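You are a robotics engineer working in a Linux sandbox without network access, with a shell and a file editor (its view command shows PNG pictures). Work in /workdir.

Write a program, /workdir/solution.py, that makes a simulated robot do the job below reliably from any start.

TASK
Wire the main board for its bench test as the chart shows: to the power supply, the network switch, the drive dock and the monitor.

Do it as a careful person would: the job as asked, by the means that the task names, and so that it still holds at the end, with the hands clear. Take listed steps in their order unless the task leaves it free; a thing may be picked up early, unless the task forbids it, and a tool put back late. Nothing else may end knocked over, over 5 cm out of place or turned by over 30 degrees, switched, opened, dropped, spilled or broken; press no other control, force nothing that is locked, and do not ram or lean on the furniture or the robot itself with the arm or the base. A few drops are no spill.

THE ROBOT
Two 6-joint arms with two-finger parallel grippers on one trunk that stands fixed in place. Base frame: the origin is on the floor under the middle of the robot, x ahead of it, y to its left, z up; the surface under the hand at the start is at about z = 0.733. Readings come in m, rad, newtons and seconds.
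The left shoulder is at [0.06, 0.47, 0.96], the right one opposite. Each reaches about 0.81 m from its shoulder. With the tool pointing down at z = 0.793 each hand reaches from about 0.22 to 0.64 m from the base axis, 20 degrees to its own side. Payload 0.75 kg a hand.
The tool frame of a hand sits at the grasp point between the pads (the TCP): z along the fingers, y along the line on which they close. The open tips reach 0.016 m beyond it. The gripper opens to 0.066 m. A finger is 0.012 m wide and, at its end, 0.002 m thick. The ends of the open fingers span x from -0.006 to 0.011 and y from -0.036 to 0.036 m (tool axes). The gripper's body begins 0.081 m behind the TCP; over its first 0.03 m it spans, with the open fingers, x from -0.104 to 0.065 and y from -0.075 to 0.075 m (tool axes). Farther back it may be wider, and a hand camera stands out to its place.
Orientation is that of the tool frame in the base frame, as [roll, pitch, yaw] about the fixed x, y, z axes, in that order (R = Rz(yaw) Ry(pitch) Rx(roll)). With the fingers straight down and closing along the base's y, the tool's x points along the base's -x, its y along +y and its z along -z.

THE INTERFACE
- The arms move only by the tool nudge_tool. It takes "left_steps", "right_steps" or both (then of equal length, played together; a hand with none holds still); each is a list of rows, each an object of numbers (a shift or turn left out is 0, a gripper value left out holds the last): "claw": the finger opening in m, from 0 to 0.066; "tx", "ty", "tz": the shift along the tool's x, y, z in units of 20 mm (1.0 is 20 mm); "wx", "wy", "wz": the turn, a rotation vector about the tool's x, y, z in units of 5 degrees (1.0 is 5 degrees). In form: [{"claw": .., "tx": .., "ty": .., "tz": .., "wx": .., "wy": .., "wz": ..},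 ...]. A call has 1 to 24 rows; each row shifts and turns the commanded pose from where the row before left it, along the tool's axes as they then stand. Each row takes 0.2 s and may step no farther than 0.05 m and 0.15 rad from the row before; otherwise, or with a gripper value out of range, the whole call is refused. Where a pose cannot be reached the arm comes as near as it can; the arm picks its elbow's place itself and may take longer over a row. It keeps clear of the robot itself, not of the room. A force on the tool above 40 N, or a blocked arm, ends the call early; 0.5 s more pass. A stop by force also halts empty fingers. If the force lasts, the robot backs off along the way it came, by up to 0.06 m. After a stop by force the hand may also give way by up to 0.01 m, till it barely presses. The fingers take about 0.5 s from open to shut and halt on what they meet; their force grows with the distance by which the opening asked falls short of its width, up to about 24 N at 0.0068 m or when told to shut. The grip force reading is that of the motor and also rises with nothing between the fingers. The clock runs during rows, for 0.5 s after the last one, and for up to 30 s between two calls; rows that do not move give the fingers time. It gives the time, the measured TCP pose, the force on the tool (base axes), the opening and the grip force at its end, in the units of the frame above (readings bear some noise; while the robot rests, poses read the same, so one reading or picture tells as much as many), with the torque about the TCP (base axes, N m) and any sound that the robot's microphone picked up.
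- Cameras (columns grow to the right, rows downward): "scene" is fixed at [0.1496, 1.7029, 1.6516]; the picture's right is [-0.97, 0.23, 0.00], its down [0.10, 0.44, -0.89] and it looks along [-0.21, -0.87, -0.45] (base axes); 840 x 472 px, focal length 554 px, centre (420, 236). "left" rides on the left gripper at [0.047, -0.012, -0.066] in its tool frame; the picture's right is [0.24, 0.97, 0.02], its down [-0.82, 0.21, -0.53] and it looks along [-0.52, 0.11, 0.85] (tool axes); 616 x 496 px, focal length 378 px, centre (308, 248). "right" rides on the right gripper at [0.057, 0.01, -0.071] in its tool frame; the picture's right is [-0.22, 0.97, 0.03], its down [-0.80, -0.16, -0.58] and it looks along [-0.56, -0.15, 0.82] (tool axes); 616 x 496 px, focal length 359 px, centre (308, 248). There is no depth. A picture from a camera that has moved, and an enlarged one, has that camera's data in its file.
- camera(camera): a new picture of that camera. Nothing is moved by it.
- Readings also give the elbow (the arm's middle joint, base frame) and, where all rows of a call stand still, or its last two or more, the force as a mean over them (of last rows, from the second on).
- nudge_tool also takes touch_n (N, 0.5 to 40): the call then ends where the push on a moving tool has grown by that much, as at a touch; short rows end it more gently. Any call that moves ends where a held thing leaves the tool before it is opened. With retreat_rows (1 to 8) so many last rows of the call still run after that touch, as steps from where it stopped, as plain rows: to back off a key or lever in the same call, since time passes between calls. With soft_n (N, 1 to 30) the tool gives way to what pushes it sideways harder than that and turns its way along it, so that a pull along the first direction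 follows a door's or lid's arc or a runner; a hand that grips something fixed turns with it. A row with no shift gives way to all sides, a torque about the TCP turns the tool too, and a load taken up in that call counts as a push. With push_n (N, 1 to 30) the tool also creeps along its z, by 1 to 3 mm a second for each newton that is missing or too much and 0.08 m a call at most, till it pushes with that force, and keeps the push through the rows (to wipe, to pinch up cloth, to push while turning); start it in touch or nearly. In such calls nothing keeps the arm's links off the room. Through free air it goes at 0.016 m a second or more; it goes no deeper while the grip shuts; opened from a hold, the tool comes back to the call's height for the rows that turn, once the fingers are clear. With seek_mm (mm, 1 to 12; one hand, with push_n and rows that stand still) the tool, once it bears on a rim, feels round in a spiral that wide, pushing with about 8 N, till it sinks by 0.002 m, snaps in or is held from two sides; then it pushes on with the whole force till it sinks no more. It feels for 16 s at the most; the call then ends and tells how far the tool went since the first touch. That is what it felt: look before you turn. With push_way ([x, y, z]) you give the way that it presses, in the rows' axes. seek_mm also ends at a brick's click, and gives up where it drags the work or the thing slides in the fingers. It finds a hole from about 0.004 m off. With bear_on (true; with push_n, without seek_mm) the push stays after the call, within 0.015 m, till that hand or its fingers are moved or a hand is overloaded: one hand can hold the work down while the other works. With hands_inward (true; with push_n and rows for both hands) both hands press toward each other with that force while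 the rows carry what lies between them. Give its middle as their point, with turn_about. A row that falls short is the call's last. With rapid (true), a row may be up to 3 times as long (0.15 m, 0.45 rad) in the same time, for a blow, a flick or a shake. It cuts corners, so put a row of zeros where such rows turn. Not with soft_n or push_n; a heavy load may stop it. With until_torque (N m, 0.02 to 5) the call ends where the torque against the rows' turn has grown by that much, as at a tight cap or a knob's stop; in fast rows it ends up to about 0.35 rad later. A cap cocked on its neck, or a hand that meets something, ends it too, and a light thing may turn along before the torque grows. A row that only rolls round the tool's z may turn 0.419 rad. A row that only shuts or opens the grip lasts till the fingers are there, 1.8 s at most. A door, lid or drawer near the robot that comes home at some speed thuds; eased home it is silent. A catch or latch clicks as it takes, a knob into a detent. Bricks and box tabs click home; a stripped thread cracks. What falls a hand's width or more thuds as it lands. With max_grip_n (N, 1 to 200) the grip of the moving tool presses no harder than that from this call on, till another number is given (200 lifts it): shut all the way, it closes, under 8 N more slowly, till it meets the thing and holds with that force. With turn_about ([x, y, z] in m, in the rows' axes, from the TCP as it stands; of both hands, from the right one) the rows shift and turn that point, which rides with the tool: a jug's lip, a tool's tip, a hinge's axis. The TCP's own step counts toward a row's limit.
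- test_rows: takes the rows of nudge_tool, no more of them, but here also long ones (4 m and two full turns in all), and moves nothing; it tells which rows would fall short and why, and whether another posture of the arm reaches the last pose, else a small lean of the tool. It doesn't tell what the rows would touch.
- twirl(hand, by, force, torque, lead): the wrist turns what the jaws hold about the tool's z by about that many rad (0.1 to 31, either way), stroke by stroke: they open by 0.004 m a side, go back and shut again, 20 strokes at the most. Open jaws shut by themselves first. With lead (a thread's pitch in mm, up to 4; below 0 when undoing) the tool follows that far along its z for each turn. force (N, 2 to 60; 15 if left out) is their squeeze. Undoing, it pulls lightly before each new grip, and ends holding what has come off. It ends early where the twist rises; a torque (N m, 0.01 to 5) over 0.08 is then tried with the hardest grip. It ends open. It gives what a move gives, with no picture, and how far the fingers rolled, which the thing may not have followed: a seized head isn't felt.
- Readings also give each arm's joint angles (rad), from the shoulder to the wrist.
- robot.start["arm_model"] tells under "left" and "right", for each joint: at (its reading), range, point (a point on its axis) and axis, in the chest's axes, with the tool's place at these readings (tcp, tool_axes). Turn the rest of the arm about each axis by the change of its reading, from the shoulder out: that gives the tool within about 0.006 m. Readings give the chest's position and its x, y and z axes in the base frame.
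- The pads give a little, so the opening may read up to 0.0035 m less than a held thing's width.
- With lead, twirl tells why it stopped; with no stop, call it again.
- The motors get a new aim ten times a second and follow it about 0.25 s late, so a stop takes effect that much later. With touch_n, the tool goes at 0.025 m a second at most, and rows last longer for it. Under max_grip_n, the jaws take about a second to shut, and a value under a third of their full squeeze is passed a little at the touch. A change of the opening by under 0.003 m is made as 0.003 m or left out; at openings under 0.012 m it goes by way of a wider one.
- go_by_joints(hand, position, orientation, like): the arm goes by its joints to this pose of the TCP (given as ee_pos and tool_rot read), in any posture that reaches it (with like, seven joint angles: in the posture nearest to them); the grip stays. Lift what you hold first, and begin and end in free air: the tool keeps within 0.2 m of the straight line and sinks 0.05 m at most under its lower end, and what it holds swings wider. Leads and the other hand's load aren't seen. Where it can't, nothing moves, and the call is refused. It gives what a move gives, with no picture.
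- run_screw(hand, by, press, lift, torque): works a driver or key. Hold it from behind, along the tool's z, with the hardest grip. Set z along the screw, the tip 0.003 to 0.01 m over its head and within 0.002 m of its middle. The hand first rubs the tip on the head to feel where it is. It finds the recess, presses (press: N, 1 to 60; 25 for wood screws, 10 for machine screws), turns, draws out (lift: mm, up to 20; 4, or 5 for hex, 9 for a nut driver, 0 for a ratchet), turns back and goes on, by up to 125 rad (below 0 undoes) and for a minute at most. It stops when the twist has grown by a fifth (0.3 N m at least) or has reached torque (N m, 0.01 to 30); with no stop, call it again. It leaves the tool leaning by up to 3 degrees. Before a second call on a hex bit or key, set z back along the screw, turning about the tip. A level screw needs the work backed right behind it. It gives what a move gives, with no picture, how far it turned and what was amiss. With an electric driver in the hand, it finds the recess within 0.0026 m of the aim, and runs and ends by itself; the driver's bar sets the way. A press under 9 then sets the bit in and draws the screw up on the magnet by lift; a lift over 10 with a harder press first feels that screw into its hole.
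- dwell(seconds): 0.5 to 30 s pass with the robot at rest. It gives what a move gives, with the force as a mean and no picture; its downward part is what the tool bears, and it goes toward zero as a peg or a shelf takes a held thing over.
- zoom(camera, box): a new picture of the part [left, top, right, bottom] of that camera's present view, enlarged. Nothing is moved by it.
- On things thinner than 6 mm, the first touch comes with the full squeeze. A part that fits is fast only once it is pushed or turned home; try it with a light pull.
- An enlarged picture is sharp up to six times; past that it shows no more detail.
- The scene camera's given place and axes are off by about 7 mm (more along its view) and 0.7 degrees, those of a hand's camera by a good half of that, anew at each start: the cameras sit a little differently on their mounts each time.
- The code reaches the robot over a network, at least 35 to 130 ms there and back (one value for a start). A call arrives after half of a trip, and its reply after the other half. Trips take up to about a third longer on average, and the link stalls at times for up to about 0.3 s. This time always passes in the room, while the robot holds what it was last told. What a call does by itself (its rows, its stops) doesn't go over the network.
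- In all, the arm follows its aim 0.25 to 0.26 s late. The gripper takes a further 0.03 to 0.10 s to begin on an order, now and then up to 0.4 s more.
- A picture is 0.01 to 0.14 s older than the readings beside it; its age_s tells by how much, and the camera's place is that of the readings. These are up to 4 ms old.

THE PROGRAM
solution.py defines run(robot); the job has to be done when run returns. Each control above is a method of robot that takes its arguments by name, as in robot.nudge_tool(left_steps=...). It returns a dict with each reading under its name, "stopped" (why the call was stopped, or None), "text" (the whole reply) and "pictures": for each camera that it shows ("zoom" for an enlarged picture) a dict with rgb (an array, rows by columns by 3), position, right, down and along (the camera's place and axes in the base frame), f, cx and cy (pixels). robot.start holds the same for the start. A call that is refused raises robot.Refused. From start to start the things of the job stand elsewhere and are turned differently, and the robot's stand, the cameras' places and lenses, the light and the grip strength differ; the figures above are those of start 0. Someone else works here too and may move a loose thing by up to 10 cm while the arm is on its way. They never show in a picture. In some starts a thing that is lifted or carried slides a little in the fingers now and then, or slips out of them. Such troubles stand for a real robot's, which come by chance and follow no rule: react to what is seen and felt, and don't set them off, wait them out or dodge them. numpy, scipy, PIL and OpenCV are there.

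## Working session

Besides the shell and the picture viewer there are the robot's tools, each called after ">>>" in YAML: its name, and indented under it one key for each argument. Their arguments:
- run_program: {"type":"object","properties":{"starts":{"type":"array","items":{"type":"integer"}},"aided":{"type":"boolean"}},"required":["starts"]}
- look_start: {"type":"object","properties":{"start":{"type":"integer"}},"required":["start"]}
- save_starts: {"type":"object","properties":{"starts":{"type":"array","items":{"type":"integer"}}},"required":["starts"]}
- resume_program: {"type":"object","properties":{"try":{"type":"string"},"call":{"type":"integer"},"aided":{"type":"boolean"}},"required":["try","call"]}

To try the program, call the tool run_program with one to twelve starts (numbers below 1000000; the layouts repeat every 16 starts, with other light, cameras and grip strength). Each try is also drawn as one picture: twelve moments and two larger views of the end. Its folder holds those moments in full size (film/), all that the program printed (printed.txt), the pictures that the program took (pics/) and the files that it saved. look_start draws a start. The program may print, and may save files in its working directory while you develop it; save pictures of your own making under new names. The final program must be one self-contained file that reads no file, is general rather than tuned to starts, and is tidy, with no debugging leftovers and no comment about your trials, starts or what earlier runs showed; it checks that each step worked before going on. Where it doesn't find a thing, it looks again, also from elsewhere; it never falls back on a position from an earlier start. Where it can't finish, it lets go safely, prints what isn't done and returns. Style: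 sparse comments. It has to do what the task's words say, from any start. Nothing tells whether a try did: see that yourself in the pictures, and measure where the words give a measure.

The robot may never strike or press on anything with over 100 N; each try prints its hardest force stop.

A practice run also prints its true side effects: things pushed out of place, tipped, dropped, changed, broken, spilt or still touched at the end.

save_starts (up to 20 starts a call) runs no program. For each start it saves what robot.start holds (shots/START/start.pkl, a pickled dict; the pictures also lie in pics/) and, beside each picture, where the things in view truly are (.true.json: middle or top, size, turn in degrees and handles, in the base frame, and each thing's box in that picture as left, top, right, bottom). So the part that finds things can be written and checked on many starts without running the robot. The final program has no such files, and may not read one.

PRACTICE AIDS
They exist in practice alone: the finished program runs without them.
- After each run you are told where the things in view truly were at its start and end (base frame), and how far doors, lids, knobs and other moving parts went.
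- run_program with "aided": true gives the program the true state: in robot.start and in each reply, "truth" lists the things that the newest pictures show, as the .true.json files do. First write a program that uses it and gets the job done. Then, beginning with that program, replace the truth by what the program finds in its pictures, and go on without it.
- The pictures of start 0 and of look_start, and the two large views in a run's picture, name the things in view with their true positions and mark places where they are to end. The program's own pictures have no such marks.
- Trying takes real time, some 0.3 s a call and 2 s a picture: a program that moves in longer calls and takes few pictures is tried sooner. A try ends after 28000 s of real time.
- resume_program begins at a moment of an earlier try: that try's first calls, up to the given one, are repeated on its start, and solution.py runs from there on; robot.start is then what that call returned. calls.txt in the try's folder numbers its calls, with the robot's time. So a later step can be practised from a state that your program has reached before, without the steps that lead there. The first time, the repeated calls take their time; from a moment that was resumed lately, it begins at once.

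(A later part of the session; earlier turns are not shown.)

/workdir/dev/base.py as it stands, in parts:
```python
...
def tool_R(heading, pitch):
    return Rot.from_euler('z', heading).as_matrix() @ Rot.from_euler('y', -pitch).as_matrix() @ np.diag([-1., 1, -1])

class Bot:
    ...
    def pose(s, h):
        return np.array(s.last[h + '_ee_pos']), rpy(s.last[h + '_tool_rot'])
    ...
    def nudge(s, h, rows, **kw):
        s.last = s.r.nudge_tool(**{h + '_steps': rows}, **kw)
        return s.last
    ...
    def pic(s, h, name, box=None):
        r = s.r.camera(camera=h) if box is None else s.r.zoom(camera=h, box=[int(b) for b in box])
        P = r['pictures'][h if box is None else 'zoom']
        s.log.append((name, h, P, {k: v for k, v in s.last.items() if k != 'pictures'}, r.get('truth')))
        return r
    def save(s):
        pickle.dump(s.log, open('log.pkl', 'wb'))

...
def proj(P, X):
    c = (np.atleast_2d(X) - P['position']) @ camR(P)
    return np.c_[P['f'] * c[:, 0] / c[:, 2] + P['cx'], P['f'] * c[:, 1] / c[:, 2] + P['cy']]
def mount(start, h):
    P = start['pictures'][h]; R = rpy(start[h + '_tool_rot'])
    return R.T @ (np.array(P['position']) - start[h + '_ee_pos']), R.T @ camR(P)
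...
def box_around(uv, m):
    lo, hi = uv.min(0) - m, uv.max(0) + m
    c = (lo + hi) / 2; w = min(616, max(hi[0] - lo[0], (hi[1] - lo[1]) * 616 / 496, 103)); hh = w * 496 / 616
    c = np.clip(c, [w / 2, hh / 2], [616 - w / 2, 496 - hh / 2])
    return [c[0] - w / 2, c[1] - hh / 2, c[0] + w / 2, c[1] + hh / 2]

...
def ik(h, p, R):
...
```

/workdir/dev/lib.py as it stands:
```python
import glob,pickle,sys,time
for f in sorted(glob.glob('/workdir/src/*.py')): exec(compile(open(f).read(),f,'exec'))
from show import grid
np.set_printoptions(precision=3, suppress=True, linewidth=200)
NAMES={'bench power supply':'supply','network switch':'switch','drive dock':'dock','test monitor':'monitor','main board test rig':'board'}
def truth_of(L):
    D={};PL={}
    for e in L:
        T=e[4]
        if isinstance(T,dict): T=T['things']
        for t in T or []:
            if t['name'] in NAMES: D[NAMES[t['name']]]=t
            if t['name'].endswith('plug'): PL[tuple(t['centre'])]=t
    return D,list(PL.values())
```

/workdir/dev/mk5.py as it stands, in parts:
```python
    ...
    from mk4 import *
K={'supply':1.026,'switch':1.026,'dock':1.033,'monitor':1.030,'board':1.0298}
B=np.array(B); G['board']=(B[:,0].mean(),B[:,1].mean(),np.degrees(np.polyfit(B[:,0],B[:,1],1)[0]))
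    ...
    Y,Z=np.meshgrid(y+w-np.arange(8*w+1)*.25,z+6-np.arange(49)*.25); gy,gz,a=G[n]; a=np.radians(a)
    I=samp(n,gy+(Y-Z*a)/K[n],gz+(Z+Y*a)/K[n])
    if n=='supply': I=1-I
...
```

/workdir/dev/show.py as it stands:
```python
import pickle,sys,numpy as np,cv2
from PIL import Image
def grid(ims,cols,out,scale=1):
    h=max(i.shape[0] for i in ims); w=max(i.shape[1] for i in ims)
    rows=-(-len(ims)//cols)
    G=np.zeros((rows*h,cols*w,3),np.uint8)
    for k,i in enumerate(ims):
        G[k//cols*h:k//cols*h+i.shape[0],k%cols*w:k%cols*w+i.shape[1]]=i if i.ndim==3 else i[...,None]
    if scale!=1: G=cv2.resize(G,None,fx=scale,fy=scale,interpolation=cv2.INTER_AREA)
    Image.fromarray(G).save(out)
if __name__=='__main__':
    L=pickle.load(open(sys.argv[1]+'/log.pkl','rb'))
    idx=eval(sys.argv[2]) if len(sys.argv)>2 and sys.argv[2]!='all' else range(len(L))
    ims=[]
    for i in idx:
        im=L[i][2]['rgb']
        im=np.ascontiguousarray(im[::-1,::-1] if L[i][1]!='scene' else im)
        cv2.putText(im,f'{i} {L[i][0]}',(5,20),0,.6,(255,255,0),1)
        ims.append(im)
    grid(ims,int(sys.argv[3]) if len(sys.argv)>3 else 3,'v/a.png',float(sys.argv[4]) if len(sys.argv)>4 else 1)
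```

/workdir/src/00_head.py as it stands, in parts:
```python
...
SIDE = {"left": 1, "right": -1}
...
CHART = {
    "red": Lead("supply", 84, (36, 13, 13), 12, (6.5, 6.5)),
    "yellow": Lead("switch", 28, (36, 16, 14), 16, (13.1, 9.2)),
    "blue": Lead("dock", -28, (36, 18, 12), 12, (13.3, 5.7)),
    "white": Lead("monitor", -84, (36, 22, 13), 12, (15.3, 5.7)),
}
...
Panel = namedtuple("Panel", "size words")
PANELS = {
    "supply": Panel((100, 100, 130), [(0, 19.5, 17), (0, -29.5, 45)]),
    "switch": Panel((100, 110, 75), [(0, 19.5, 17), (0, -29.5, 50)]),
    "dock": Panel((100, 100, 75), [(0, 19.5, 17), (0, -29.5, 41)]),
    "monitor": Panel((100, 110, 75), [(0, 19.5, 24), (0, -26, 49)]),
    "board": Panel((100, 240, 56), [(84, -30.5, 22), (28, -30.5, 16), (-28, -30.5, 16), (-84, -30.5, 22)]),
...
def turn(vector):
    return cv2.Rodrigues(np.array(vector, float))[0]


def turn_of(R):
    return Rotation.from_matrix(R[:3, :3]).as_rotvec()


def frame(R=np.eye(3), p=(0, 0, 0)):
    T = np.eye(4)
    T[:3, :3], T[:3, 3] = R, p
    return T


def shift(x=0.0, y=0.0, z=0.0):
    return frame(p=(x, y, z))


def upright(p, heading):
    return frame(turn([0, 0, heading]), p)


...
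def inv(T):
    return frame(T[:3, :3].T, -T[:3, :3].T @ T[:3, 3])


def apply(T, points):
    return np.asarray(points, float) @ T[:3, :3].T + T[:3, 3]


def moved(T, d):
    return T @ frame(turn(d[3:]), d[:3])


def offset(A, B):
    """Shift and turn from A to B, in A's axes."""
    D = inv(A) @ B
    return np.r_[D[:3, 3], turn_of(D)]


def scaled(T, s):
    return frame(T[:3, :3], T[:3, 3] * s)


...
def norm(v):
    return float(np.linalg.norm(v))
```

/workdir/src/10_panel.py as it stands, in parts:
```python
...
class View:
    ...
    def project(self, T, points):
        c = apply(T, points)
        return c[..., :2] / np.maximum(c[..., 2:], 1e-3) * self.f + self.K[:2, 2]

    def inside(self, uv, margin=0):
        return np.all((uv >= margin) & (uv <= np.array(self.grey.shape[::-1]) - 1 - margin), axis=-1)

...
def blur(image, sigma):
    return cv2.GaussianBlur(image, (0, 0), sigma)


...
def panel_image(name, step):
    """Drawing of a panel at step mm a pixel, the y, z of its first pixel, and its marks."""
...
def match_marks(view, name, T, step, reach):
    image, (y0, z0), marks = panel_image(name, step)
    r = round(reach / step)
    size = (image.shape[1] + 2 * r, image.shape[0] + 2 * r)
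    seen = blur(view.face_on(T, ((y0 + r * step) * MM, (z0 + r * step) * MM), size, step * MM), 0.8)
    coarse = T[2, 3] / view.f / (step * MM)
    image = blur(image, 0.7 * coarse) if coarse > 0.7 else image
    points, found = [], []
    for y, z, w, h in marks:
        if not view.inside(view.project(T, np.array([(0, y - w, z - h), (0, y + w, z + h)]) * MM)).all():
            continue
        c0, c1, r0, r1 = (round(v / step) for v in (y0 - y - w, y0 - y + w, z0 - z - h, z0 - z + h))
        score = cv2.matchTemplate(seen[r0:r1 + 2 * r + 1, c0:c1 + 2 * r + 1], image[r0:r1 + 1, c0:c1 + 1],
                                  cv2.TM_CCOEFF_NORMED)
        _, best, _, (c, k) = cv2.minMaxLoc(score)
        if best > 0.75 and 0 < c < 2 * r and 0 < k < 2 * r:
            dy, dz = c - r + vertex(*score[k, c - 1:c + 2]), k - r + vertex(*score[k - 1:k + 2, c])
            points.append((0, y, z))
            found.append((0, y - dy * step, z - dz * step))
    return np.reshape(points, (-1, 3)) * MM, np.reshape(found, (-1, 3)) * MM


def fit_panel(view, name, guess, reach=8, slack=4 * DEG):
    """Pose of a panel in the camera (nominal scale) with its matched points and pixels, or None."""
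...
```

```bash
cd /workdir && cat > dev/t.py <<'E'
from lib import *
OUT=pickle.load(open('dev/surv.pkl','rb'))
def devT(t,name,s):
    T=upright([*t['centre'][:2],t['foot_top_z'][0]+.044*s],np.radians(t['yaw']+90))
    return T@shift(t['size'][1]/2-0.100*s)
for s in range(0,12,2):
    L=pickle.load(open(f'runs/005_start{s}/log.pkl','rb')); D,PL=truth_of(L); sc=D['board']['size'][0]/.24
    for (s2,i,name),f in OUT.items():
        if s2!=s: continue
        n,h,P,S,_=L[i]; v=View(P); tool=frame(Rotation.from_euler('xyz',S[h+'_tool_rot']).as_matrix(),S[h+'_ee_pos'])
        cam=devT(D[name],name,sc)@inv(scaled(f[0],sc)); E=cam@inv(v.pose)
        print(s,i,h[0],name[:3],'rot',np.degrees(turn_of(E)).round(1),'tcp',((apply(E,tool[:3,3])-tool[:3,3])*1e3).round(0))
E
python3 dev/t.py | head -42
```

```text
0 0 l swi rot [-2.1 -1.4 -3.6] tcp [  7. -10.   6.]
0 0 l boa rot [-2.  -0.4 -2.7] tcp [ 17. -12.   8.]
0 1 l sup rot [-1.7 -1.1 -3.6] tcp [  8. -16.   5.]
0 1 l swi rot [-1.7 -0.8 -3.9] tcp [11. -7.  5.]
0 2 l sup rot [-0.2 -1.9 -3.3] tcp [17. -4.  7.]
0 2 l swi rot [-0.1 -1.9 -3.2] tcp [18.  1.  7.]
0 6 r boa rot [3.3 1.8 1.9] tcp [13. 12.  7.]
0 7 r boa rot [3.1 1.8 2.1] tcp [11. 11.  4.]
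0 7 r doc rot [3.2 0.9 2.3] tcp [ 2. 13.  3.]
0 7 r mon rot [3.4 1.1 2.6] tcp [ 0. 10.  5.]
0 8 r doc rot [ 2.2 -1.8  1.2] tcp [12.  9.  8.]
0 8 r mon rot [ 2.2 -1.5  1.4] tcp [12.  5.  9.]
2 0 l swi rot [ 1.2 -3.3 -3.2] tcp [ 26. -22.   4.]
2 1 l swi rot [ 1.3 -2.9 -4. ] tcp [ 27. -20.   5.]
2 2 l sup rot [ 2.7 -2.6 -3.9] tcp [ 25. -30.   8.]
2 2 l swi rot [ 2.6 -2.4 -3.7] tcp [34. -9.  7.]
2 6 r boa rot [-1.   0.6  2. ] tcp [22.  6.  6.]
2 6 r doc rot [-1.1 -0.   2.6] tcp [14.  6.  6.]
2 6 r mon rot [-1.  -0.3  2.9] tcp [10.  7.  6.]
2 7 r boa rot [-1.1  0.6  2.1] tcp [21.  7.  6.]
2 7 r doc rot [-1.  -0.3  3.1] tcp [14.  1.  4.]
2 7 r mon rot [-1.  -0.4  2.9] tcp [12.  5.  5.]
2 8 r doc rot [-1.5 -0.4  2.7] tcp [18. -1.  6.]
2 8 r mon rot [-1.4 -0.7  2.8] tcp [15.  0.  5.]
4 0 l sup rot [ 0.7 -1.  -3.6] tcp [-3.  9.  8.]
4 0 l swi rot [ 0.8 -1.  -4.4] tcp [ 5. -8.  7.]
4 1 l swi rot [ 0.9 -0.5 -4.7] tcp [ 8. -6.  7.]
4 2 l swi rot [ 1.8 -1.5 -4.2] tcp [14. -1.  9.]
4 6 r boa rot [-2.1  1.9  0.9] tcp [33. -9.  3.]
4 6 r doc rot [-2.   1.   0.9] tcp [24. -7.  2.]
4 7 r boa rot [-2.   1.6  0.9] tcp [33. -9.  2.]
4 7 r doc rot [-1.9  0.8  0.9] tcp [ 24. -11.   1.]
4 7 r mon rot [-1.9  0.8  0.6] tcp [25. -4.  1.]
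4 8 r doc rot [-1.7  1.7  1.2] tcp [ 22. -11.  -1.]
4 8 r mon rot [-1.6  1.7  1.1] tcp [21. -6. -1.]
6 0 l swi rot [-0.   0.5 -0.6] tcp [23. -9.  1.]
6 0 l boa rot [-0.1  0.9 -0.1] tcp [ 28. -11.   1.]
6 1 l swi rot [-0.3  0.2 -0.9] tcp [22. -3. -0.]
6 2 l swi rot [-0.2 -0.4 -0.6] tcp [24. -1.  1.]
6 6 r doc rot [-0.6 -2.3 -0.9] tcp [32.  0.  5.]
6 7 r doc rot [-0.8 -2.  -0.4] tcp [34. -3.  4.]
6 7 r mon rot [-0.8 -2.  -0.1] tcp [33.  2.  5.]
```

```bash
cd /workdir && cat > dev/t.py <<'E'
from lib import *
import os
from scipy.sparse import lil_matrix
if not os.path.exists('dev/surv2.pkl'):
  OUT=pickle.load(open('dev/surv.pkl','rb'))
  for s in range(12):
    L=pickle.load(open(f'runs/005_start{s}/log.pkl','rb'))
    W={}
    for (s2,i,name),f in list(OUT.items()):
        if s2==s: W[L[i][1],name]=View(L[i][2]).pose@scaled(f[0],.96)
    for i,(n,h,P,S,_) in enumerate(L):
        v=View(P)
        for (h2,name),T in W.items():
            if h2==h and (s,i,name) not in OUT:
                f=fit_panel(v,name,scaled(inv(v.pose)@T,1/.96),reach=25)
                f=f and fit_panel(v,name,f[0],slack=.2)
                if f and len(f[1])>.7*len(panel_image(name,.5)[2]): OUT[s,i,name]=f
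  pickle.dump(OUT,open('dev/surv2.pkl','wb'))
OUT=pickle.load(open('dev/surv2.pkl','rb'))
NM=list(PANELS); items=[]; cams={}; TR={}
for s in range(12):
    L=pickle.load(open(f'runs/005_start{s}/log.pkl','rb')); D,PL=truth_of(L); sc=(D['board']['size'][0]+D['monitor']['size'][0]+D['switch']['size'][0])/.52
    for (s2,i,name),f in OUT.items():
        if s2!=s or sum((s,i,n) in OUT for n in NM)<2: continue
        t=D[name]; TR[s,name]=upright(np.array([*t['centre'][:2],0])/sc+[0,0,.044],np.radians(t['yaw']+90))@shift(-.05)
        cams.setdefault((s,i),f[0]@inv(TR[s,name])); v=View(L[i][2]); v.rgb=v.grey=None
        items.append((s,i,name,v,f))
ck=list(cams); tk=list(TR); n0=25; n1=n0+6*len(ck)
def res(p):
    out=[]
    for s,i,name,v,f in items:
        a=p[5*NM.index(name):][:5]; X=f[1]*[1,1+a[0],1+a[0]+a[1]]+[a[2],0,a[3]]; X[:,0]+=a[4]*(f[1][:,2]==0)
        d=p[n1+3*tk.index((s,name)):][:3]
        T=moved(np.eye(4),p[n0+6*ck.index((s,i)):][:6])@cams[s,i]@moved(TR[s,name],np.array([d[0],d[1],0,0,0,d[2]]))
        out.append((v.project(T,X)-f[2]).ravel()/.1)
    return np.concatenate(out+[(p[n1:].reshape(-1,3)/[.0003,.0003,.005]).ravel(),(p[:25].reshape(5,5)/[.05,.05,.1,.001,.003]).ravel()])
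m=len(res(np.zeros(n1+3*len(tk)))); S=lil_matrix((m,n1+3*len(tk))); r=0
for s,i,name,v,f in items:
    k=2*len(f[1]); 
    for a,b in ((5*NM.index(name),5),(n0+6*ck.index((s,i)),6),(n1+3*tk.index((s,name)),3)): S[r:r+k,a:a+b]=1
    r+=k
for j in range(3*len(tk)): S[r+j,n1+j]=1
for j in range(25): S[r+3*len(tk)+j,j]=1
from scipy.optimize._numdiff import approx_derivative
p=np.zeros(S.shape[1])
for it in range(6):
    e=res(p); J=approx_derivative(res,p,sparsity=S,method='2-point').toarray(); w=1/(1+(e/3)**2) if it>1 else np.ones(len(e))
    H=(J.T*w)@J; p-=np.linalg.solve(H,(J.T*w)@e)
print(len(items),np.median(abs(res(p)))*.1); sd=np.sqrt(np.diag(np.linalg.inv(H)))
for k,n in enumerate(NM): print(n,'scale%, aspect%, x, z, portdepth',p[5*k:5*k+5]*[100,100,1e3,1e3,1e3],sd[5*k:5*k+5]*[100,100,1e3,1e3,1e3])
E
python3 dev/t.py
```

```text
157 0.035717261422846036
supply scale%, aspect%, x, z, portdepth [ -1.95   -0.005 -10.471  -0.291  -0.179] [0.049 0.038 0.299 0.451 0.027]
switch scale%, aspect%, x, z, portdepth [ -1.581  -0.11  -14.904  -0.08   -0.2  ] [0.038 0.032 0.319 0.45  0.028]
dock scale%, aspect%, x, z, portdepth [ -1.63   -0.073 -14.836   0.059  -0.233] [0.038 0.034 0.503 0.449 0.025]
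monitor scale%, aspect%, x, z, portdepth [ -1.967  -0.029 -14.488   0.158  -0.274] [0.045 0.031 0.581 0.45  0.028]
board scale%, aspect%, x, z, portdepth [  0.162  -0.435 -14.861   0.152  -0.347] [0.029 0.061 0.407 0.449 0.03 ]
```

```bash
cd /workdir && python3 - <<'E'
import re
s=open('dev/mk5.py').read()
s=s.replace("K={'supply':1.026,'switch':1.026,'dock':1.033,'monitor':1.030,'board':1.0298}","K={'supply':1.006,'switch':1.0093,'dock':1.0158,'monitor':1.0098,'board':1.0315}")
s=s.replace("gz+(Z+Y*a)/K[n])","gz+(Z+Y*a)/K[n]/(.9957 if n=='board' else 1))")
open('dev/mk5.py','w').write(s)
s=open('src/00_head.py').read().replace("Panel((100,","Panel((130,").replace("(6.5, 6.5)","(6.4, 6.4)").replace("(13.1, 9.2)","(13.1, 9.1)").replace("(13.3, 5.7)","(13.2, 5.6)").replace("(15.3, 5.7)","(15.2, 5.6)")
open('src/00_head.py','w').write(s)
s=open('src/10_panel.py').read().replace("points.append((0, y, z))","points.append((0.27 if z else 0, y, z))")
open('src/10_panel.py','w').write(s)
E
python3 dev/mk5.py >/dev/null
cat > src/30_kin.py <<'E'


# ---------------------------------------------------------------- arms

class Kinematics:
    """A six-joint arm with a spherical wrist, from the robot's own description of it."""

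    def __init__(self, model, chest):
        self.at, self.range = np.array(model["at"]), np.array(model["range"])
        self.points, self.axes = np.array(model["point"]) + chest, np.array(model["axis"])
        axes = Rotation.from_matrix(np.array(model["tool_axes"]).T).as_matrix()
        self.home = frame(axes, np.array(model["tcp"]) + chest)
        self.shoulder, elbow, wrist = self.points[[1, 3, 5]]
        self.upper, self.fore = norm(elbow - self.shoulder), norm(wrist - elbow)
        self.hand = norm(self.home[:3, 3] - wrist)
        self.upper_zero = np.arctan2(elbow[2] - self.shoulder[2],
                                     np.cross(self.axes[1], [0, 0, 1]) @ (elbow - self.shoulder)) + self.at[1]
        self.sense = np.sign(self.axes[0, 2])

    def forward(self, q):
        T = np.eye(4)
        for point, axis, angle in zip(self.points, self.axes, q - self.at):
            R = turn(axis * angle)
            T = T @ frame(R, point - R @ point)
        return T @ self.home

    def stretch(self, T):
        return norm(T[:3, 3] - self.hand * T[:3, 2] - self.shoulder) / (self.upper + self.fore)

    def joints(self, T):
        """The posture with the wrist bent downward."""
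        w = T[:3, 3] - self.hand * T[:3, 2] - self.shoulder
        d, a, b = norm(w), self.upper, self.fore
        azimuth, rise = np.arctan2(w[1], w[0]), np.arcsin(w[2] / d)
        upper = rise + np.arccos(np.clip((a * a + d * d - b * b) / (2 * a * d), -1, 1))
        fore = rise - np.arccos(np.clip((b * b + d * d - a * a) / (2 * b * d), -1, 1))
        M = (turn([0, 0, azimuth]) @ turn([0, -fore, 0])).T @ np.c_[T[:3, 2], T[:3, 1], -T[:3, 0]]
        lift = self.upper_zero - upper
        return np.array([self.sense * azimuth, lift, 0, np.pi / 2 - lift - fore,
                         self.sense * np.arctan2(M[1, 0], -M[2, 0]), np.arccos(np.clip(M[0, 0], -1, 1)),
                         self.sense * np.arctan2(M[0, 1], M[0, 2])])
E
cat > dev/t.py <<'E'
from lib import *
OUT=pickle.load(open('dev/surv2.pkl','rb')); TP=pickle.load(open('dev/tpl0.pkl','rb'))
def tool(S,h): return frame(Rotation.from_euler('xyz',S[h+'_tool_rot']).as_matrix(),S[h+'_ee_pos'])
def devT(t,name,s): return upright([*t['centre'][:2],t['foot_top_z'][0]+.044*s],np.radians(t['yaw']+90))@shift(-(.0605 if name=='supply' else .065)*s)
st=pickle.load(open('shots/0/start.pkl','rb')); KIN={h:Kinematics(st['arm_model'][h],np.array(st['chest position'])) for h in SIDE}
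L4=pickle.load(open('runs/004_start0/log.pkl','rb'))
DATA={}
for s in range(12):
    L=pickle.load(open(f'runs/005_start{s}/log.pkl','rb')); D,PL=truth_of(L); sc=(D['board']['size'][0]+D['monitor']['size'][0]+D['switch']['size'][0])/.52
    obs=[(L[i],name,f[0]) for (s2,i,name),f in OUT.items() if s2==s]
    if s==0: obs+=[(L4[i],n,frame(R,t*1.01)@shift(z=.043)) for n in TP for i,(R,t) in TP[n][1].items()]
    O=[]
    for e,name,T in obs:
        v=View(e[2]); f=fit_panel(v,name,T,slack=.2)
        if f: O.append((e[1],np.array(e[3][e[1]+'_joint angles']),tool(e[3],e[1]),v.pose,name,f[0],e[3][e[1]+'_force']))
    DATA[s]=(O,{n:devT(D[n],n,sc) for n in D},sc)
pickle.dump(DATA,open('dev/cal.pkl','wb'))
for o in DATA[0][0][::5]: print(offset(KIN[o[0]].forward(o[1]),o[2])*[1e3,1e3,1e3,57,57,57], abs(KIN[o[0]].joints(o[2])-o[1]).max().round(3), offset(o[2],o[3])[:3]*1e3)
E
python3 dev/t.py
cat > dev/t2.py <<'E'
from lib import *
DATA=pickle.load(open('dev/cal.pkl','rb'))
st=pickle.load(open('shots/0/start.pkl','rb')); KIN={h:Kinematics(st['arm_model'][h],np.array(st['chest position'])) for h in SIDE}
NM=list(PANELS)
for s,(O,D,sc) in DATA.items():
    def res(p,raw=False):
        out=[]
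        for h,q,T,C,name,F,_ in O:
            a=p[17+14*(h=='right'):][:14]; k=KIN[h]
            dq=a[:7].copy(); dq[1]+=a[13]*(np.linalg.norm((T[:3,3]-.15*T[:3,2]-k.shoulder)[:2])-.35)
            cam=moved(k.forward(q+dq)@inv(T)@C,a[7:13]); d=p[2+3*NM.index(name):][:3]
            W=moved(D[name],np.array([d[0],d[1],p[1],0,0,d[2]]))
            out.append(offset(W,cam@scaled(F,.96+p[0]))/[.0015,.0015,.0015,.005,.005,.005])
        if raw: return np.array(out)*[1.5,1.5,1.5,.29,.29,.29]
        return np.r_[np.ravel(out),p[17:]/np.tile([.02]*4+[.04]*3+[.003]*3+[.006]*3+[.03],2),p[0]/.03]
    p=least_squares(res,np.zeros(45),loss='soft_l1').x
    print(s,len(O),'s err%',round((.96+p[0]-sc)*100,2),'z',round(p[1]*1e3,1),'rms',np.sqrt((res(p,1)**2).mean(0)).round(1),'dq',np.degrees(p[17:24])[[0,1,3,4,5,6]].round(1),np.degrees(p[31:38])[[0,1,3,4,5,6]].round(1),p[[30,44]],'xy',abs(p[2:17].reshape(5,3)[:,:2]).max().round(3))
E
python3 dev/t2.py
```

```text
[ 0.135 -0.286  0.145 -0.059 -0.036 -0.005] 0.002 [ 47.543 -11.216 -66.313]
[0.182 0.165 0.299 0.01  0.068 0.032] 0.003 [ 47.656 -11.44  -66.288]
[ 0.509  0.269  0.321 -0.045  0.061 -0.055] 0.003 [ 56.588   9.975 -71.66 ]
[-0.053 -0.269  0.141 -0.063  0.006 -0.037] 0.002 [ 47.216 -11.656 -66.36 ]
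[ 0.173  0.029  0.654 -0.043  0.027 -0.143] 0.003 [ 56.189  10.444 -71.548]
[ 0.475  0.203  0.653 -0.085  0.023 -0.006] 0.007 [ 46.945 -11.07  -66.858]
[-0.008 -0.096  0.184  0.052  0.038  0.07 ] 0.001 [ 56.26    9.709 -71.218]
[ 0.754 -0.327  0.125  0.055  0.064  0.   ] 0.002 [ 56.897   9.887 -71.764]
[-0.058  0.05   0.078 -0.046 -0.061  0.032] 0.003 [ 56.212  10.815 -71.523]
0 45 s err% 0.11 z 3.5 rms [0.5 0.6 0.6 0.1 0.2 0.1] dq [ 0.7  0.  -0.4 -2.7 -1.9  0.8] [ 0.6 -0.3  0.2 -0.7 -3.4  1.1] [-0.004 -0.01 ] xy 0.01
1 19 s err% 0.15 z 1.0 rms [1.2 0.6 0.9 0.2 0.4 0.3] dq [ 0.2 -0.4 -0.1  0.  -2.  -0.7] [ 0.6  0.1 -0.1 -3.1 -1.   1.9] [-0.005  0.002] xy 0.008
2 17 s err% 0.34 z 1.7 rms [0.5 0.3 0.7 0.1 0.1 0.1] dq [-0.   0.6 -0.7 -3.4 -0.9 -1. ] [ 0.  -0.1 -0.1 -0.7 -0.6 -1.9] [ 0.019 -0.007] xy 0.014
3 16 s err% 0.25 z 1.3 rms [0.4 0.4 0.5 0.1 0.1 0.1] dq [-0.  -0.2 -0.2  1.7  1.5 -1.3] [ 0.   0.1 -0.1 -0.5  1.6 -2.2] [ 0.    -0.002] xy 0.006
4 17 s err% 0.06 z 0.7 rms [0.4 0.3 0.5 0.1 0.1 0.1] dq [ 0.   0.1  0.  -1.4 -1.7 -2.3] [-0.  -0.3  0.   0.7  1.2 -2.5] [-0.008 -0.007] xy 0.015
5 18 s err% -0.26 z -0.3 rms [0.4 0.3 0.2 0.1 0.1 0.1] dq [ 0.5 -0.2  0.  -1.5 -0.6 -0.7] [-0.9 -0.2 -0.1  3.1 -0.7  1.4] [-0.007 -0.003] xy 0.004
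6 14 s err% 0.23 z 2.9 rms [0.3 0.3 0.2 0.1 0.1 0.1] dq [-0.  -0.1 -0.2  0.3 -0.3 -0.7] [ 0.   0.  -0.2 -2.8  2.1  2.2] [0.003 0.004] xy 0.287
7 20 s err% 0.01 z -0.3 rms [0.7 0.3 0.7 0.1 0.4 0.2] dq [-0.2 -0.2  0.2  2.  -2.1  0.2] [ 0.3  0.2 -0.2 -1.7 -0.   1.1] [ 0.013 -0.002] xy 0.006
8 12 s err% 0.61 z -1.9 rms [0.3 0.5 0.4 0.1 0.1 0.1] dq [-0.   0.1  0.1  2.3 -2.3 -3.8] [-0.  -0.  -0.2  0.9 -0.4 -0.4] [0.005 0.001] xy 0.009
9 17 s err% 0.14 z 1.3 rms [0.3 0.3 0.3 0.1 0.1 0.1] dq [ 0.8  0.1  0.1 -2.2  0.4 -0.7] [-1.1 -0.1 -0.1  2.5  1.6 -1.5] [0.006 0.001] xy 0.005
10 20 s err% -0.02 z -1.1 rms [0.6 0.6 0.6 0.1 0.2 0.2] dq [-0.9  0.1  0.4  0.9  0.8 -2.4] [-0.2 -0.3 -0.3  3.5 -1.2 -1.1] [ 0.003 -0.004] xy 0.009
11 22 s err% 0.13 z -1.4 rms [0.3 0.2 0.3 0.1 0.1 0.1] dq [-0.1 -0.2  0.5  0.6 -0.2  0. ] [-0.  -0.2  0.3  0.3  0.6 -3.8] [ 0.    -0.007] xy 0.003
```

```bash
cd /workdir && cat > dev/t.py <<'E'
from lib import *
DATA=pickle.load(open('dev/cal.pkl','rb')); OUT=pickle.load(open('dev/surv2.pkl','rb'))
ST={c:[] for c in CHART}; MATS=[]; CAM={}
for s in range(12):
    L=pickle.load(open(f'runs/005_start{s}/log.pkl','rb')); _,PL=truth_of(L); O,D,sc=DATA[s]
    for i,(n,h,P,S,_) in enumerate(L):
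        c=[(len(f[1]),name,f[0]) for (s2,i2,name),f in OUT.items() if (s2,i2)==(s,i)]
        if not c: continue
        v=View(P); cams=[]
        for _,name,T in c:
            f=fit_panel(v,name,T,slack=.2)
            if f:
                cam=D[name]@inv(scaled(f[0],sc))
                if norm(cam[:3,3]-v.pose[:3,3])>.04: print('bad',s,i,name,len(f[1]),cam[:3,3]-v.pose[:3,3])
                else: cams.append((len(f[1]),cam))
        if not cams: continue
        cam=max(cams,key=lambda c:c[0])[1]; CAM[s,i]=cam
        g=np.stack(np.meshgrid(np.arange(.33,.5,.01),np.arange(D['monitor'][1,3],D['supply'][1,3],.01),[D['board'][2,3]-.042]),-1).reshape(-1,3)
        uv=v.project(inv(cam),g); uv=uv[v.inside(uv)&(uv[:,1]<200)].astype(int); mat=np.median(v.rgb[uv[:,1],uv[:,0]],0); MATS.append(mat)
        for t in PL:
            a=np.radians(t['yaw']+90); uv=v.project(inv(cam),np.array(t['centre'])-.006*np.array([np.cos(a),np.sin(a),-.8]))
            if v.inside(uv,5) and (uv[1]<110 or (uv[1]<230 and 240<uv[0]<370)):
                x,y=uv.round().astype(int); ST[t['name'].split()[0]].append(np.r_[v.rgb[y-1:y+2,x-1:x+2].mean((0,1)),mat])
pickle.dump(CAM,open('dev/truecam.pkl','wb'))
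def ch(c): l=np.log(c+12); return np.c_[l[:,0]-l[:,2],l[:,1]-(l[:,0]+l[:,2])/2,l.max(1)]
q=[0,5,50,95,100]
print('mat',np.nanpercentile(ch(np.array(MATS)),q,axis=0).T.round(2))
for c,a in ST.items():
    a=np.array(a); print(c,len(a)); print(np.nanpercentile(ch(a[:,:3])-ch(a[:,3:]),q,axis=0).T.round(2))
E
python3 dev/t.py 2>&1 | grep -v Warn
cat > dev/e4.py <<'E'
def run(robot):
    b = Bot(robot)
    def gj(h,p,R):
        d,q,_=ik(h,p,R)
        b.last=robot.go_by_joints(hand=h,position=list(map(float,p)),orientation=list(map(float,Rot.from_matrix(R).as_euler('xyz'))),like=list(map(float,q)))
    for h,sg in (('left',1),('right',-1)):
        gj(h,[0.5,sg*0.3,1.25],tool_R(0,np.radians(75)))
        t,M=mount(robot.start,h)
        for claw in (0.066,0.04,0.018,0.0):
            b.nudge(h,[dict(claw=claw)]*3)
            P=b.pic(h,'f%.3f'%claw)['pictures'][h]
            if claw in (0.04,0.018):
                p,R=b.pose(h); b.pic(h,'z%.3f'%claw,box_around(proj(P,p+R@[0,0,0.005]),100))
    b.save()
E
cat dev/base.py dev/e4.py > solution.py
```

```text
mat [[-0.31 -0.3  -0.17 -0.05  0.06]
 [-0.08 -0.07  0.    0.07  0.11]
 [ 4.74  4.82  5.01  5.32  5.42]]
red 56
[[ 0.89  0.97  1.22  1.4   1.44]
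 [-0.62 -0.56 -0.44 -0.27 -0.27]
 [ 0.11  0.15  0.3   0.47  0.55]]
yellow 77
[[0.96 1.03 1.44 1.8  1.87]
 [0.3  0.32 0.48 0.64 0.68]
 [0.24 0.27 0.48 0.69 0.73]]
blue 74
[[-0.93 -0.89 -0.72 -0.58 -0.43]
 [-0.15 -0.13 -0.03  0.01  0.02]
 [ 0.02  0.07  0.21  0.44  0.49]]
white 59
[[ 0.11  0.17  0.26  0.29  0.3 ]
 [-0.05 -0.03  0.01  0.04  0.05]
 [ 0.12  0.27  0.44  0.65  0.73]]
```

>>> run_program:
  starts: [13]
  aided: true

```text
start 13: the program ran to its end; ended at 17 s after 22 calls; force stops 0; side effects: none; picture: runs/006_start13/film.png
truly, at the start (base frame, m): red lead middle [0.358, 0.144, 0.747]; red plug middle [0.448, 0.234, 0.751], turned -73.0 degrees; red plug middle [0.5, 0.08, 0.751], turned -96.0 degrees; yellow lead middle [0.376, -0.009, 0.747]; yellow plug middle [0.524, 0.042, 0.751], turned -84.0 degrees; yellow plug middle [0.459, -0.102, 0.751], turned -104.0 degrees; blue lead middle [0.371, -0.271, 0.747]; blue plug middle [0.465, -0.146, 0.751], turned -49.0 degrees; blue plug middle [0.479, -0.284, 0.751], turned -52.0 degrees; white lead middle [0.347, -0.539, 0.739]; white plug middle [0.413, -0.43, 0.751], turned -55.0 degrees; white plug middle [0.456, -0.496, 0.752], turned -27.0 degrees; network switch middle [0.617, 0.102, 0.782], turned -92.0 degrees; main board test rig middle [0.604, -0.115, 0.772], turned -95.0 degrees; drive dock middle [0.633, -0.314, 0.806], turned -90.0 degrees; bench power supply middle [0.622, 0.228, 0.809], turned -87.0 degrees
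truly, at the end (base frame, m): red lead middle [0.358, 0.144, 0.747]; red plug middle [0.448, 0.234, 0.751], turned -73.0 degrees; red plug middle [0.5, 0.08, 0.751], turned -96.0 degrees; yellow lead middle [0.376, -0.009, 0.747]; yellow plug middle [0.524, 0.042, 0.751], turned -84.0 degrees; yellow plug middle [0.459, -0.102, 0.751], turned -104.0 degrees; blue lead middle [0.371, -0.271, 0.747]; blue plug middle [0.465, -0.146, 0.751], turned -49.0 degrees; blue plug middle [0.479, -0.284, 0.751], turned -52.0 degrees; white lead middle [0.347, -0.539, 0.739]; white plug middle [0.413, -0.43, 0.751], turned -55.0 degrees; white plug middle [0.456, -0.496, 0.752], turned -27.0 degrees
```

```bash
cd /workdir && python3 dev/show.py runs/006_start13 '[0,2,5,6,8,10]'; python3 -c "
import pickle
for e in pickle.load(open('runs/006_start13/log.pkl','rb')): print(e[0],e[1],e[3][e[1]+'_gripper_width'],end='; ')"
```

```text
f0.066 left 0.066; f0.040 left 0.0399; z0.040 left 0.0399; f0.018 left 0.018; z0.018 left 0.018; f0.000 left 0.0; f0.066 right 0.066; f0.040 right 0.0399; z0.040 right 0.0399; f0.018 right 0.018; z0.018 right 0.018; f0.000 right 0.0; 
```

View /workdir/v/a.png

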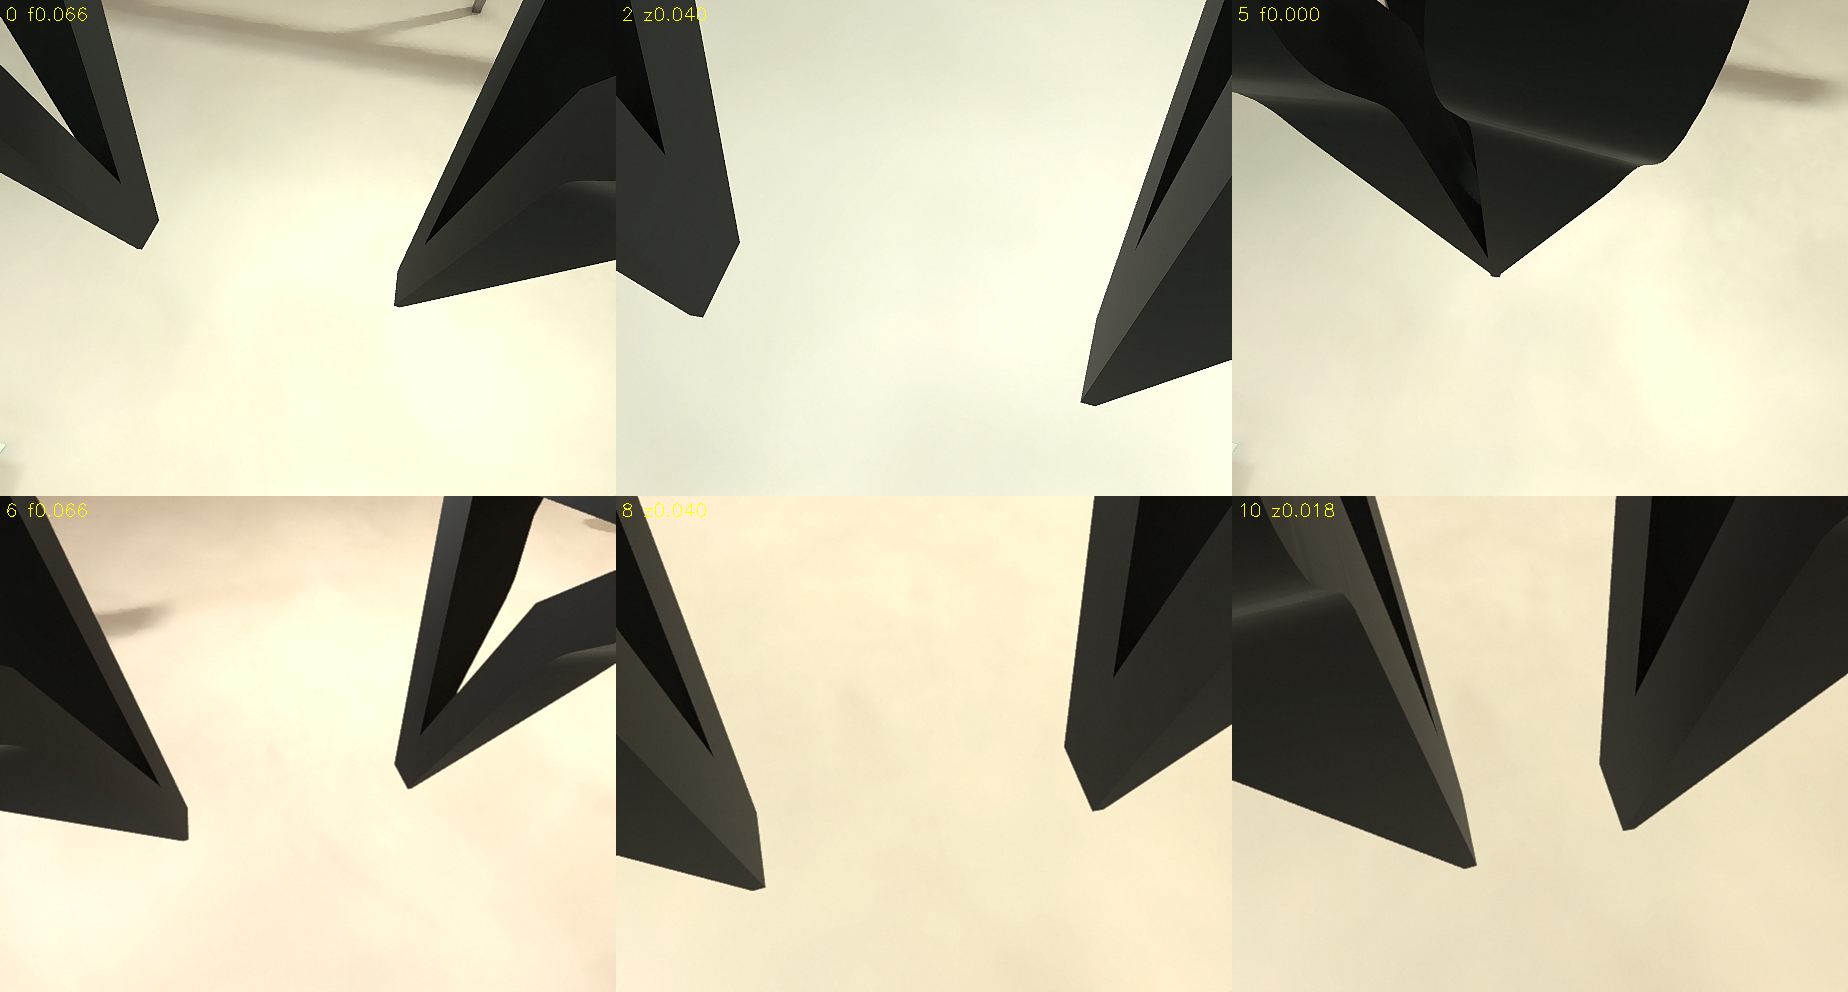

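```bash
cd /workdir && cat > dev/t.py <<'E'
from lib import *
L=pickle.load(open('runs/006_start13/log.pkl','rb'))
def tool(S,h): return frame(Rotation.from_euler('xyz',S[h+'_tool_rot']).as_matrix(),S[h+'_ee_pos'])
E=[]
for n,h,P,S,_ in L:
    if n.endswith('0.000'): continue
    v=View(P); m=(blur(v.rgb.max(2),.7)<140).astype(np.uint8)
    sd=cv2.distanceTransform(1-m,cv2.DIST_L2,0)-cv2.distanceTransform(m,cv2.DIST_L2,0); sd-=.5*np.sign(sd)
    E.append((h,v,inv(v.pose)@tool(S,h),S[h+'_gripper_width'],blur(sd,1)))
from scipy.ndimage import map_coordinates as mc
def pts(p,w):
    B=np.array([p[0],p[1],p[2]]); A=np.array([p[3],p[1],p[4]]); C=B+[p[5],0,-25]; A2=A+[0,p[6],0]; D=A2+[p[7],p[8],-20]
    out=[]
    for sg in (1,-1):
        for a,b in ((C,B),(B,A),(A2,D),(A,A2)):
            X=a+(b-a)*np.linspace(.0,1,9)[:,None]; X=X*MM+[0,w/2,0]; X[:,1]*=sg; out.append(X)
    return np.vstack(out)
p0=np.r_[-6,0,16,6,16,-3,1,3,8,np.zeros(12)]
def res(p):
    out=[]
    for h,v,T,w,sd in E:
        uv=v.project(moved(T,p[9+6*(h=='right'):][:6]*[MM,MM,MM,DEG,DEG,DEG]),pts(p,w)); out.append(mc(sd,uv.T[::-1],order=1,mode='nearest')*v.inside(uv,3)*370/v.f/.3)
    return np.r_[np.concatenate(out),p[9:]/np.tile([2.5]*3+[.25]*3,2)]
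r=least_squares(res,p0,diff_step=None); r=least_squares(res,r.x,loss='soft_l1'); print(r.x,np.sqrt(np.mean(r.fun**2))*.3)
E
python3 dev/t.py
```

```text
[-1.403  0.065 14.72   8.883 13.233 -3.453  1.082  3.952  9.117  0.266  1.46  -0.219 -0.928  0.008 -0.725 -0.762  0.509  1.531  0.313 -0.07   0.069] 1.3519711197598594
```

```bash
cd /workdir && python3 - <<'E'
s=open('dev/t.py').read()
s=s[:s.index('def pts')]+'''
def pts(p,w,sg):
    B=np.array([p[0],p[1],p[2]]); A=np.array([p[3],p[1],p[4]]); C=B+[p[5],0,-25]; A2=A+[0,p[6],0]; D=A2+[p[7],p[8],-20]
    out=[]
    for a,b in ((C,B),(B,A),(A2,D),(A,A2)):
        X=a+(b-a)*np.linspace(.0,1,9)[:,None]; X=X*MM+[0,w/2,0]; X[:,1]*=sg; out.append(X)
    return np.vstack(out)
p0=np.r_[np.tile([-3,0,15,9,15,-3,1,3,8],4),np.zeros(12)]
def res(p):
    out=[]
    for h,v,T,w,sd in E:
        k=h=='right'
        uv=v.project(moved(T,p[36+6*k:][:6]*[MM,MM,MM,DEG,DEG,DEG]),np.vstack([pts(p[18*k:],w,1),pts(p[18*k+9:],w,-1)])); out.append(mc(sd,uv.T[::-1],order=1,mode='nearest')*v.inside(uv,3)*370/v.f/.3)
    return np.r_[np.concatenate(out),p[36:]/np.tile([2.5]*3+[.25]*3,2)]
r=least_squares(res,p0,diff_step=None); r=least_squares(res,r.x,loss='soft_l1'); print(r.x[:36].reshape(4,9),r.x[36:],np.sqrt(np.mean(r.fun**2))*.3)
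'''
open('dev/t.py','w').write(s)
E
python3 dev/t.py
```

```text
[[-0.446  0.06  11.121  9.792 11.389 -3.477  1.507  3.914 10.413]
 [-1.625 -0.239 20.167  9.238 12.07  -2.855  1.325  2.024 10.981]
 [-3.725  0.587 19.039  7.306 15.509  1.417  1.257  3.016 10.102]
 [-2.776 -0.136 16.924  6.926 16.107 -4.142  1.244  3.578  9.96 ]] [-0.025  0.802  0.371 -0.703  0.884 -0.233  0.408  0.043  0.205  0.29  -0.294  0.215] 1.2396268799467747
```

```bash
cd /workdir && cat > dev/t2.py <<'E'
from lib import *
L=pickle.load(open('runs/006_start13/log.pkl','rb'))
def tool(S,h): return frame(Rotation.from_euler('xyz',S[h+'_tool_rot']).as_matrix(),S[h+'_ee_pos'])
R={}
for n,h,P,S,_ in L:
    if n.endswith('0.000') or n[0]=='z': continue
    v=View(P); m=(cv2.resize(blur(v.rgb.max(2),.5),None,fx=4,fy=4,interpolation=cv2.INTER_CUBIC)<140).astype(np.uint8)
    T=inv(tool(S,h))@v.pose
    for c in cv2.findContours(m,cv2.RETR_EXTERNAL,cv2.CHAIN_APPROX_NONE)[0]:
        if cv2.contourArea(c)<50000: continue
        p=(cv2.approxPolyDP(c,5,True)[:,0]+.5)/4-.5; k=p[:,1].argmin(); p=np.roll(p,3-k,0)[:7]
        d=np.c_[(p-v.K[:2,2])/v.f,np.ones(len(p))]@T[:3,:3].T; X=T[:3,3]+d*((.015-T[2,3])/d[:,2:])
        print(h,n,' '.join('(%.1f %.1f)'%(x[0]*1e3,x[1]*1e3) for x in X[1:6]))
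print(T)
E
python3 dev/t2.py
```

```text
left f0.066 (-6.7 91.1) (8.1 38.0) (8.0 36.6) (-2.6 36.8) (-117.1 122.3)
left f0.066 (-180.9 -78.2) (-1.8 -31.3) (7.7 -31.6) (6.9 -34.9) (-21.4 -89.9)
left f0.040 (-16.0 97.8) (8.2 24.0) (8.1 22.5) (-2.3 22.5) (-125.4 94.6)
left f0.040 (-2.7 -18.7) (7.9 -18.8) (7.6 -20.9) (-27.4 -72.2) (-37.6 -85.9)
left f0.018 (-28.6 107.9) (8.0 13.2) (8.1 11.2) (-1.7 11.2) (-133.3 70.7)
left f0.018 (-46.4 -3.8) (8.1 -7.3) (8.2 -8.8) (-27.2 -46.0) (-39.9 -58.2)
right f0.066 (-300.0 -224.9) (-2.4 -32.5) (7.6 -32.2) (7.3 -35.2) (-29.2 -152.2)
right f0.066 (-375.0 191.5) (-14.4 84.4) (7.3 35.7) (7.7 33.3) (-2.3 33.1)
right f0.040 (-308.9 -169.7) (-2.2 -19.4) (7.8 -19.4) (7.6 -21.7) (-31.5 -128.0)
right f0.040 (-30.7 89.5) (7.0 23.7) (8.0 20.6) (-2.2 20.2) (-355.5 87.2)
right f0.018 (-317.7 -122.2) (-2.4 -8.6) (7.7 -8.5) (7.9 -9.6) (-32.7 -103.2)
right f0.018 (-33.8 66.7) (7.1 12.2) (7.9 9.6) (-3.6 9.4) (-345.2 29.6)
[[-0.257 -0.742 -0.619  0.051]
 [ 0.966 -0.186 -0.179  0.013]
 [ 0.018 -0.644  0.765 -0.069]
 [ 0.     0.     0.     1.   ]]
```

```bash
cd /workdir && sed -i 's/blur(sd,1)))/blur(sd,1).astype(float)))/' dev/t.py && python3 dev/t.py
```

```text
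[[ -3.754   1.461  18.051   7.257  16.428  -1.29    1.712   2.841  13.35 ]
 [  5.556  -0.899  12.102  10.611  10.19  -10.076   1.518   3.047   8.109]
 [ -1.662   1.637  14.109   8.148  14.431  -6.264   1.333   3.715   7.346]
 [ -5.709  -0.797  21.857   5.479  19.992   0.838   1.284   4.501   9.756]] [-0.002 -0.009 -0.008 -4.732  0.091 -2.824  0.016  0.014 -0.025  4.808  0.023  2.115] 0.9229816866657286
```

```bash
cd /workdir && python3 - <<'E'
s=open('dev/t.py').read()
s=s[:s.index('def pts')]+'''
def pts(p,w,sg):
    B=np.array([p[0],p[1],15]); A=np.array([p[2],p[1],15]); C=B+[p[3],p[4],-25]; A2=A+[0,p[5],0]; D=A2+[p[6],p[7],-20]
    out=[]
    for a,b in ((C,B),(B,A),(A2,D),(A,A2)):
        X=a+(b-a)*np.linspace(.0,1,9)[:,None]; X=X*MM+[0,w/2*p[8],0]; X[:,1]*=sg; out.append(X)
    return np.vstack(out)
p0=np.r_[-2.2,0,7.8,-3,0,1.2,3,9,1,np.zeros(12)]
def res(p):
    out=[]
    for h,v,T,w,sd in E:
        k=h=='right'
        uv=v.project(moved(T,p[9+6*k:][:6]*[MM,MM,MM,DEG,DEG,DEG]),np.vstack([pts(p,w,1),pts(p,w,-1)])); out.append(mc(sd,uv.T[::-1],order=1,mode='nearest')*v.inside(uv,3)*370/v.f/.3)
    return np.r_[np.concatenate(out),p[9:]/np.tile([2.5]*3+[.1]*3,2),(p[8]-1)*100]
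r=least_squares(res,p0,diff_step=None); r=least_squares(res,r.x,loss='soft_l1'); print(r.x[:9],r.x[9:],np.sqrt(np.mean(r.fun**2))*.3)
'''
open('dev/t.py','w').write(s)
E
python3 dev/t.py
```

```text
[-10.177  -0.015   1.407  -8.304   2.27    1.991   3.911   8.93    1.16 ] [ 0.893  4.584 11.195 -0.336  0.069 -0.527 -0.85  -1.57  14.381  0.071 -0.025  0.124] 0.7799789030585033
```

```bash
cd /workdir && cat >> dev/t.py <<'E'
ims=[]
for h,v,T,w,sd in E[:6]:
    im=np.dstack([v.rgb[...,0],np.clip(128+sd*8,0,255),v.rgb[...,0]]).astype(np.uint8)
    for u in v.project(T,np.vstack([pts(p0,w,1),pts(p0,w,-1)])): cv2.circle(im,tuple(u.astype(int)),2,(255,0,0),-1)
    ims.append(im)
grid(ims,3,'v/a.png',.6)
E
python3 dev/t.py
```

```text
[-10.177  -0.015   1.407  -8.304   2.27    1.991   3.911   8.93    1.16 ] [ 0.893  4.584 11.195 -0.336  0.069 -0.527 -0.85  -1.57  14.381  0.071 -0.025  0.124] 0.7799789030585033
```

View /workdir/v/a.png

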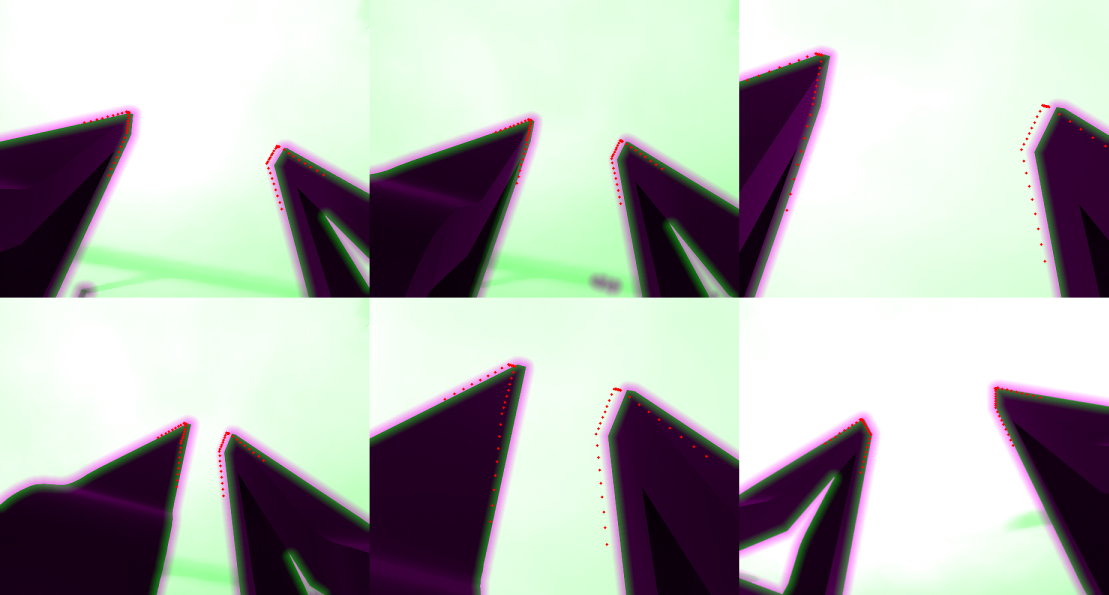

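```bash
cd /workdir && python3 - <<'E'
s=open('dev/t.py').read()
s=s.replace("from scipy.ndimage","st=pickle.load(open('shots/13/start.pkl','rb'))\nE=[(h,v,inv(View(st['pictures'][h]).pose)@tool(st,h),w,sd) for h,v,T,w,sd in E]\nfrom scipy.ndimage")
open('dev/t.py','w').write(s)
E
python3 dev/t.py
```

```text
[-5.89  -0.073  4.84  -8.471  2.267  1.747  3.965  8.935  1.082] [ 0.774  3.423  3.942  0.151  0.216 -0.213 -0.76  -0.407  7.557  0.025 -0.068  0.028] 0.6000378657689459
```

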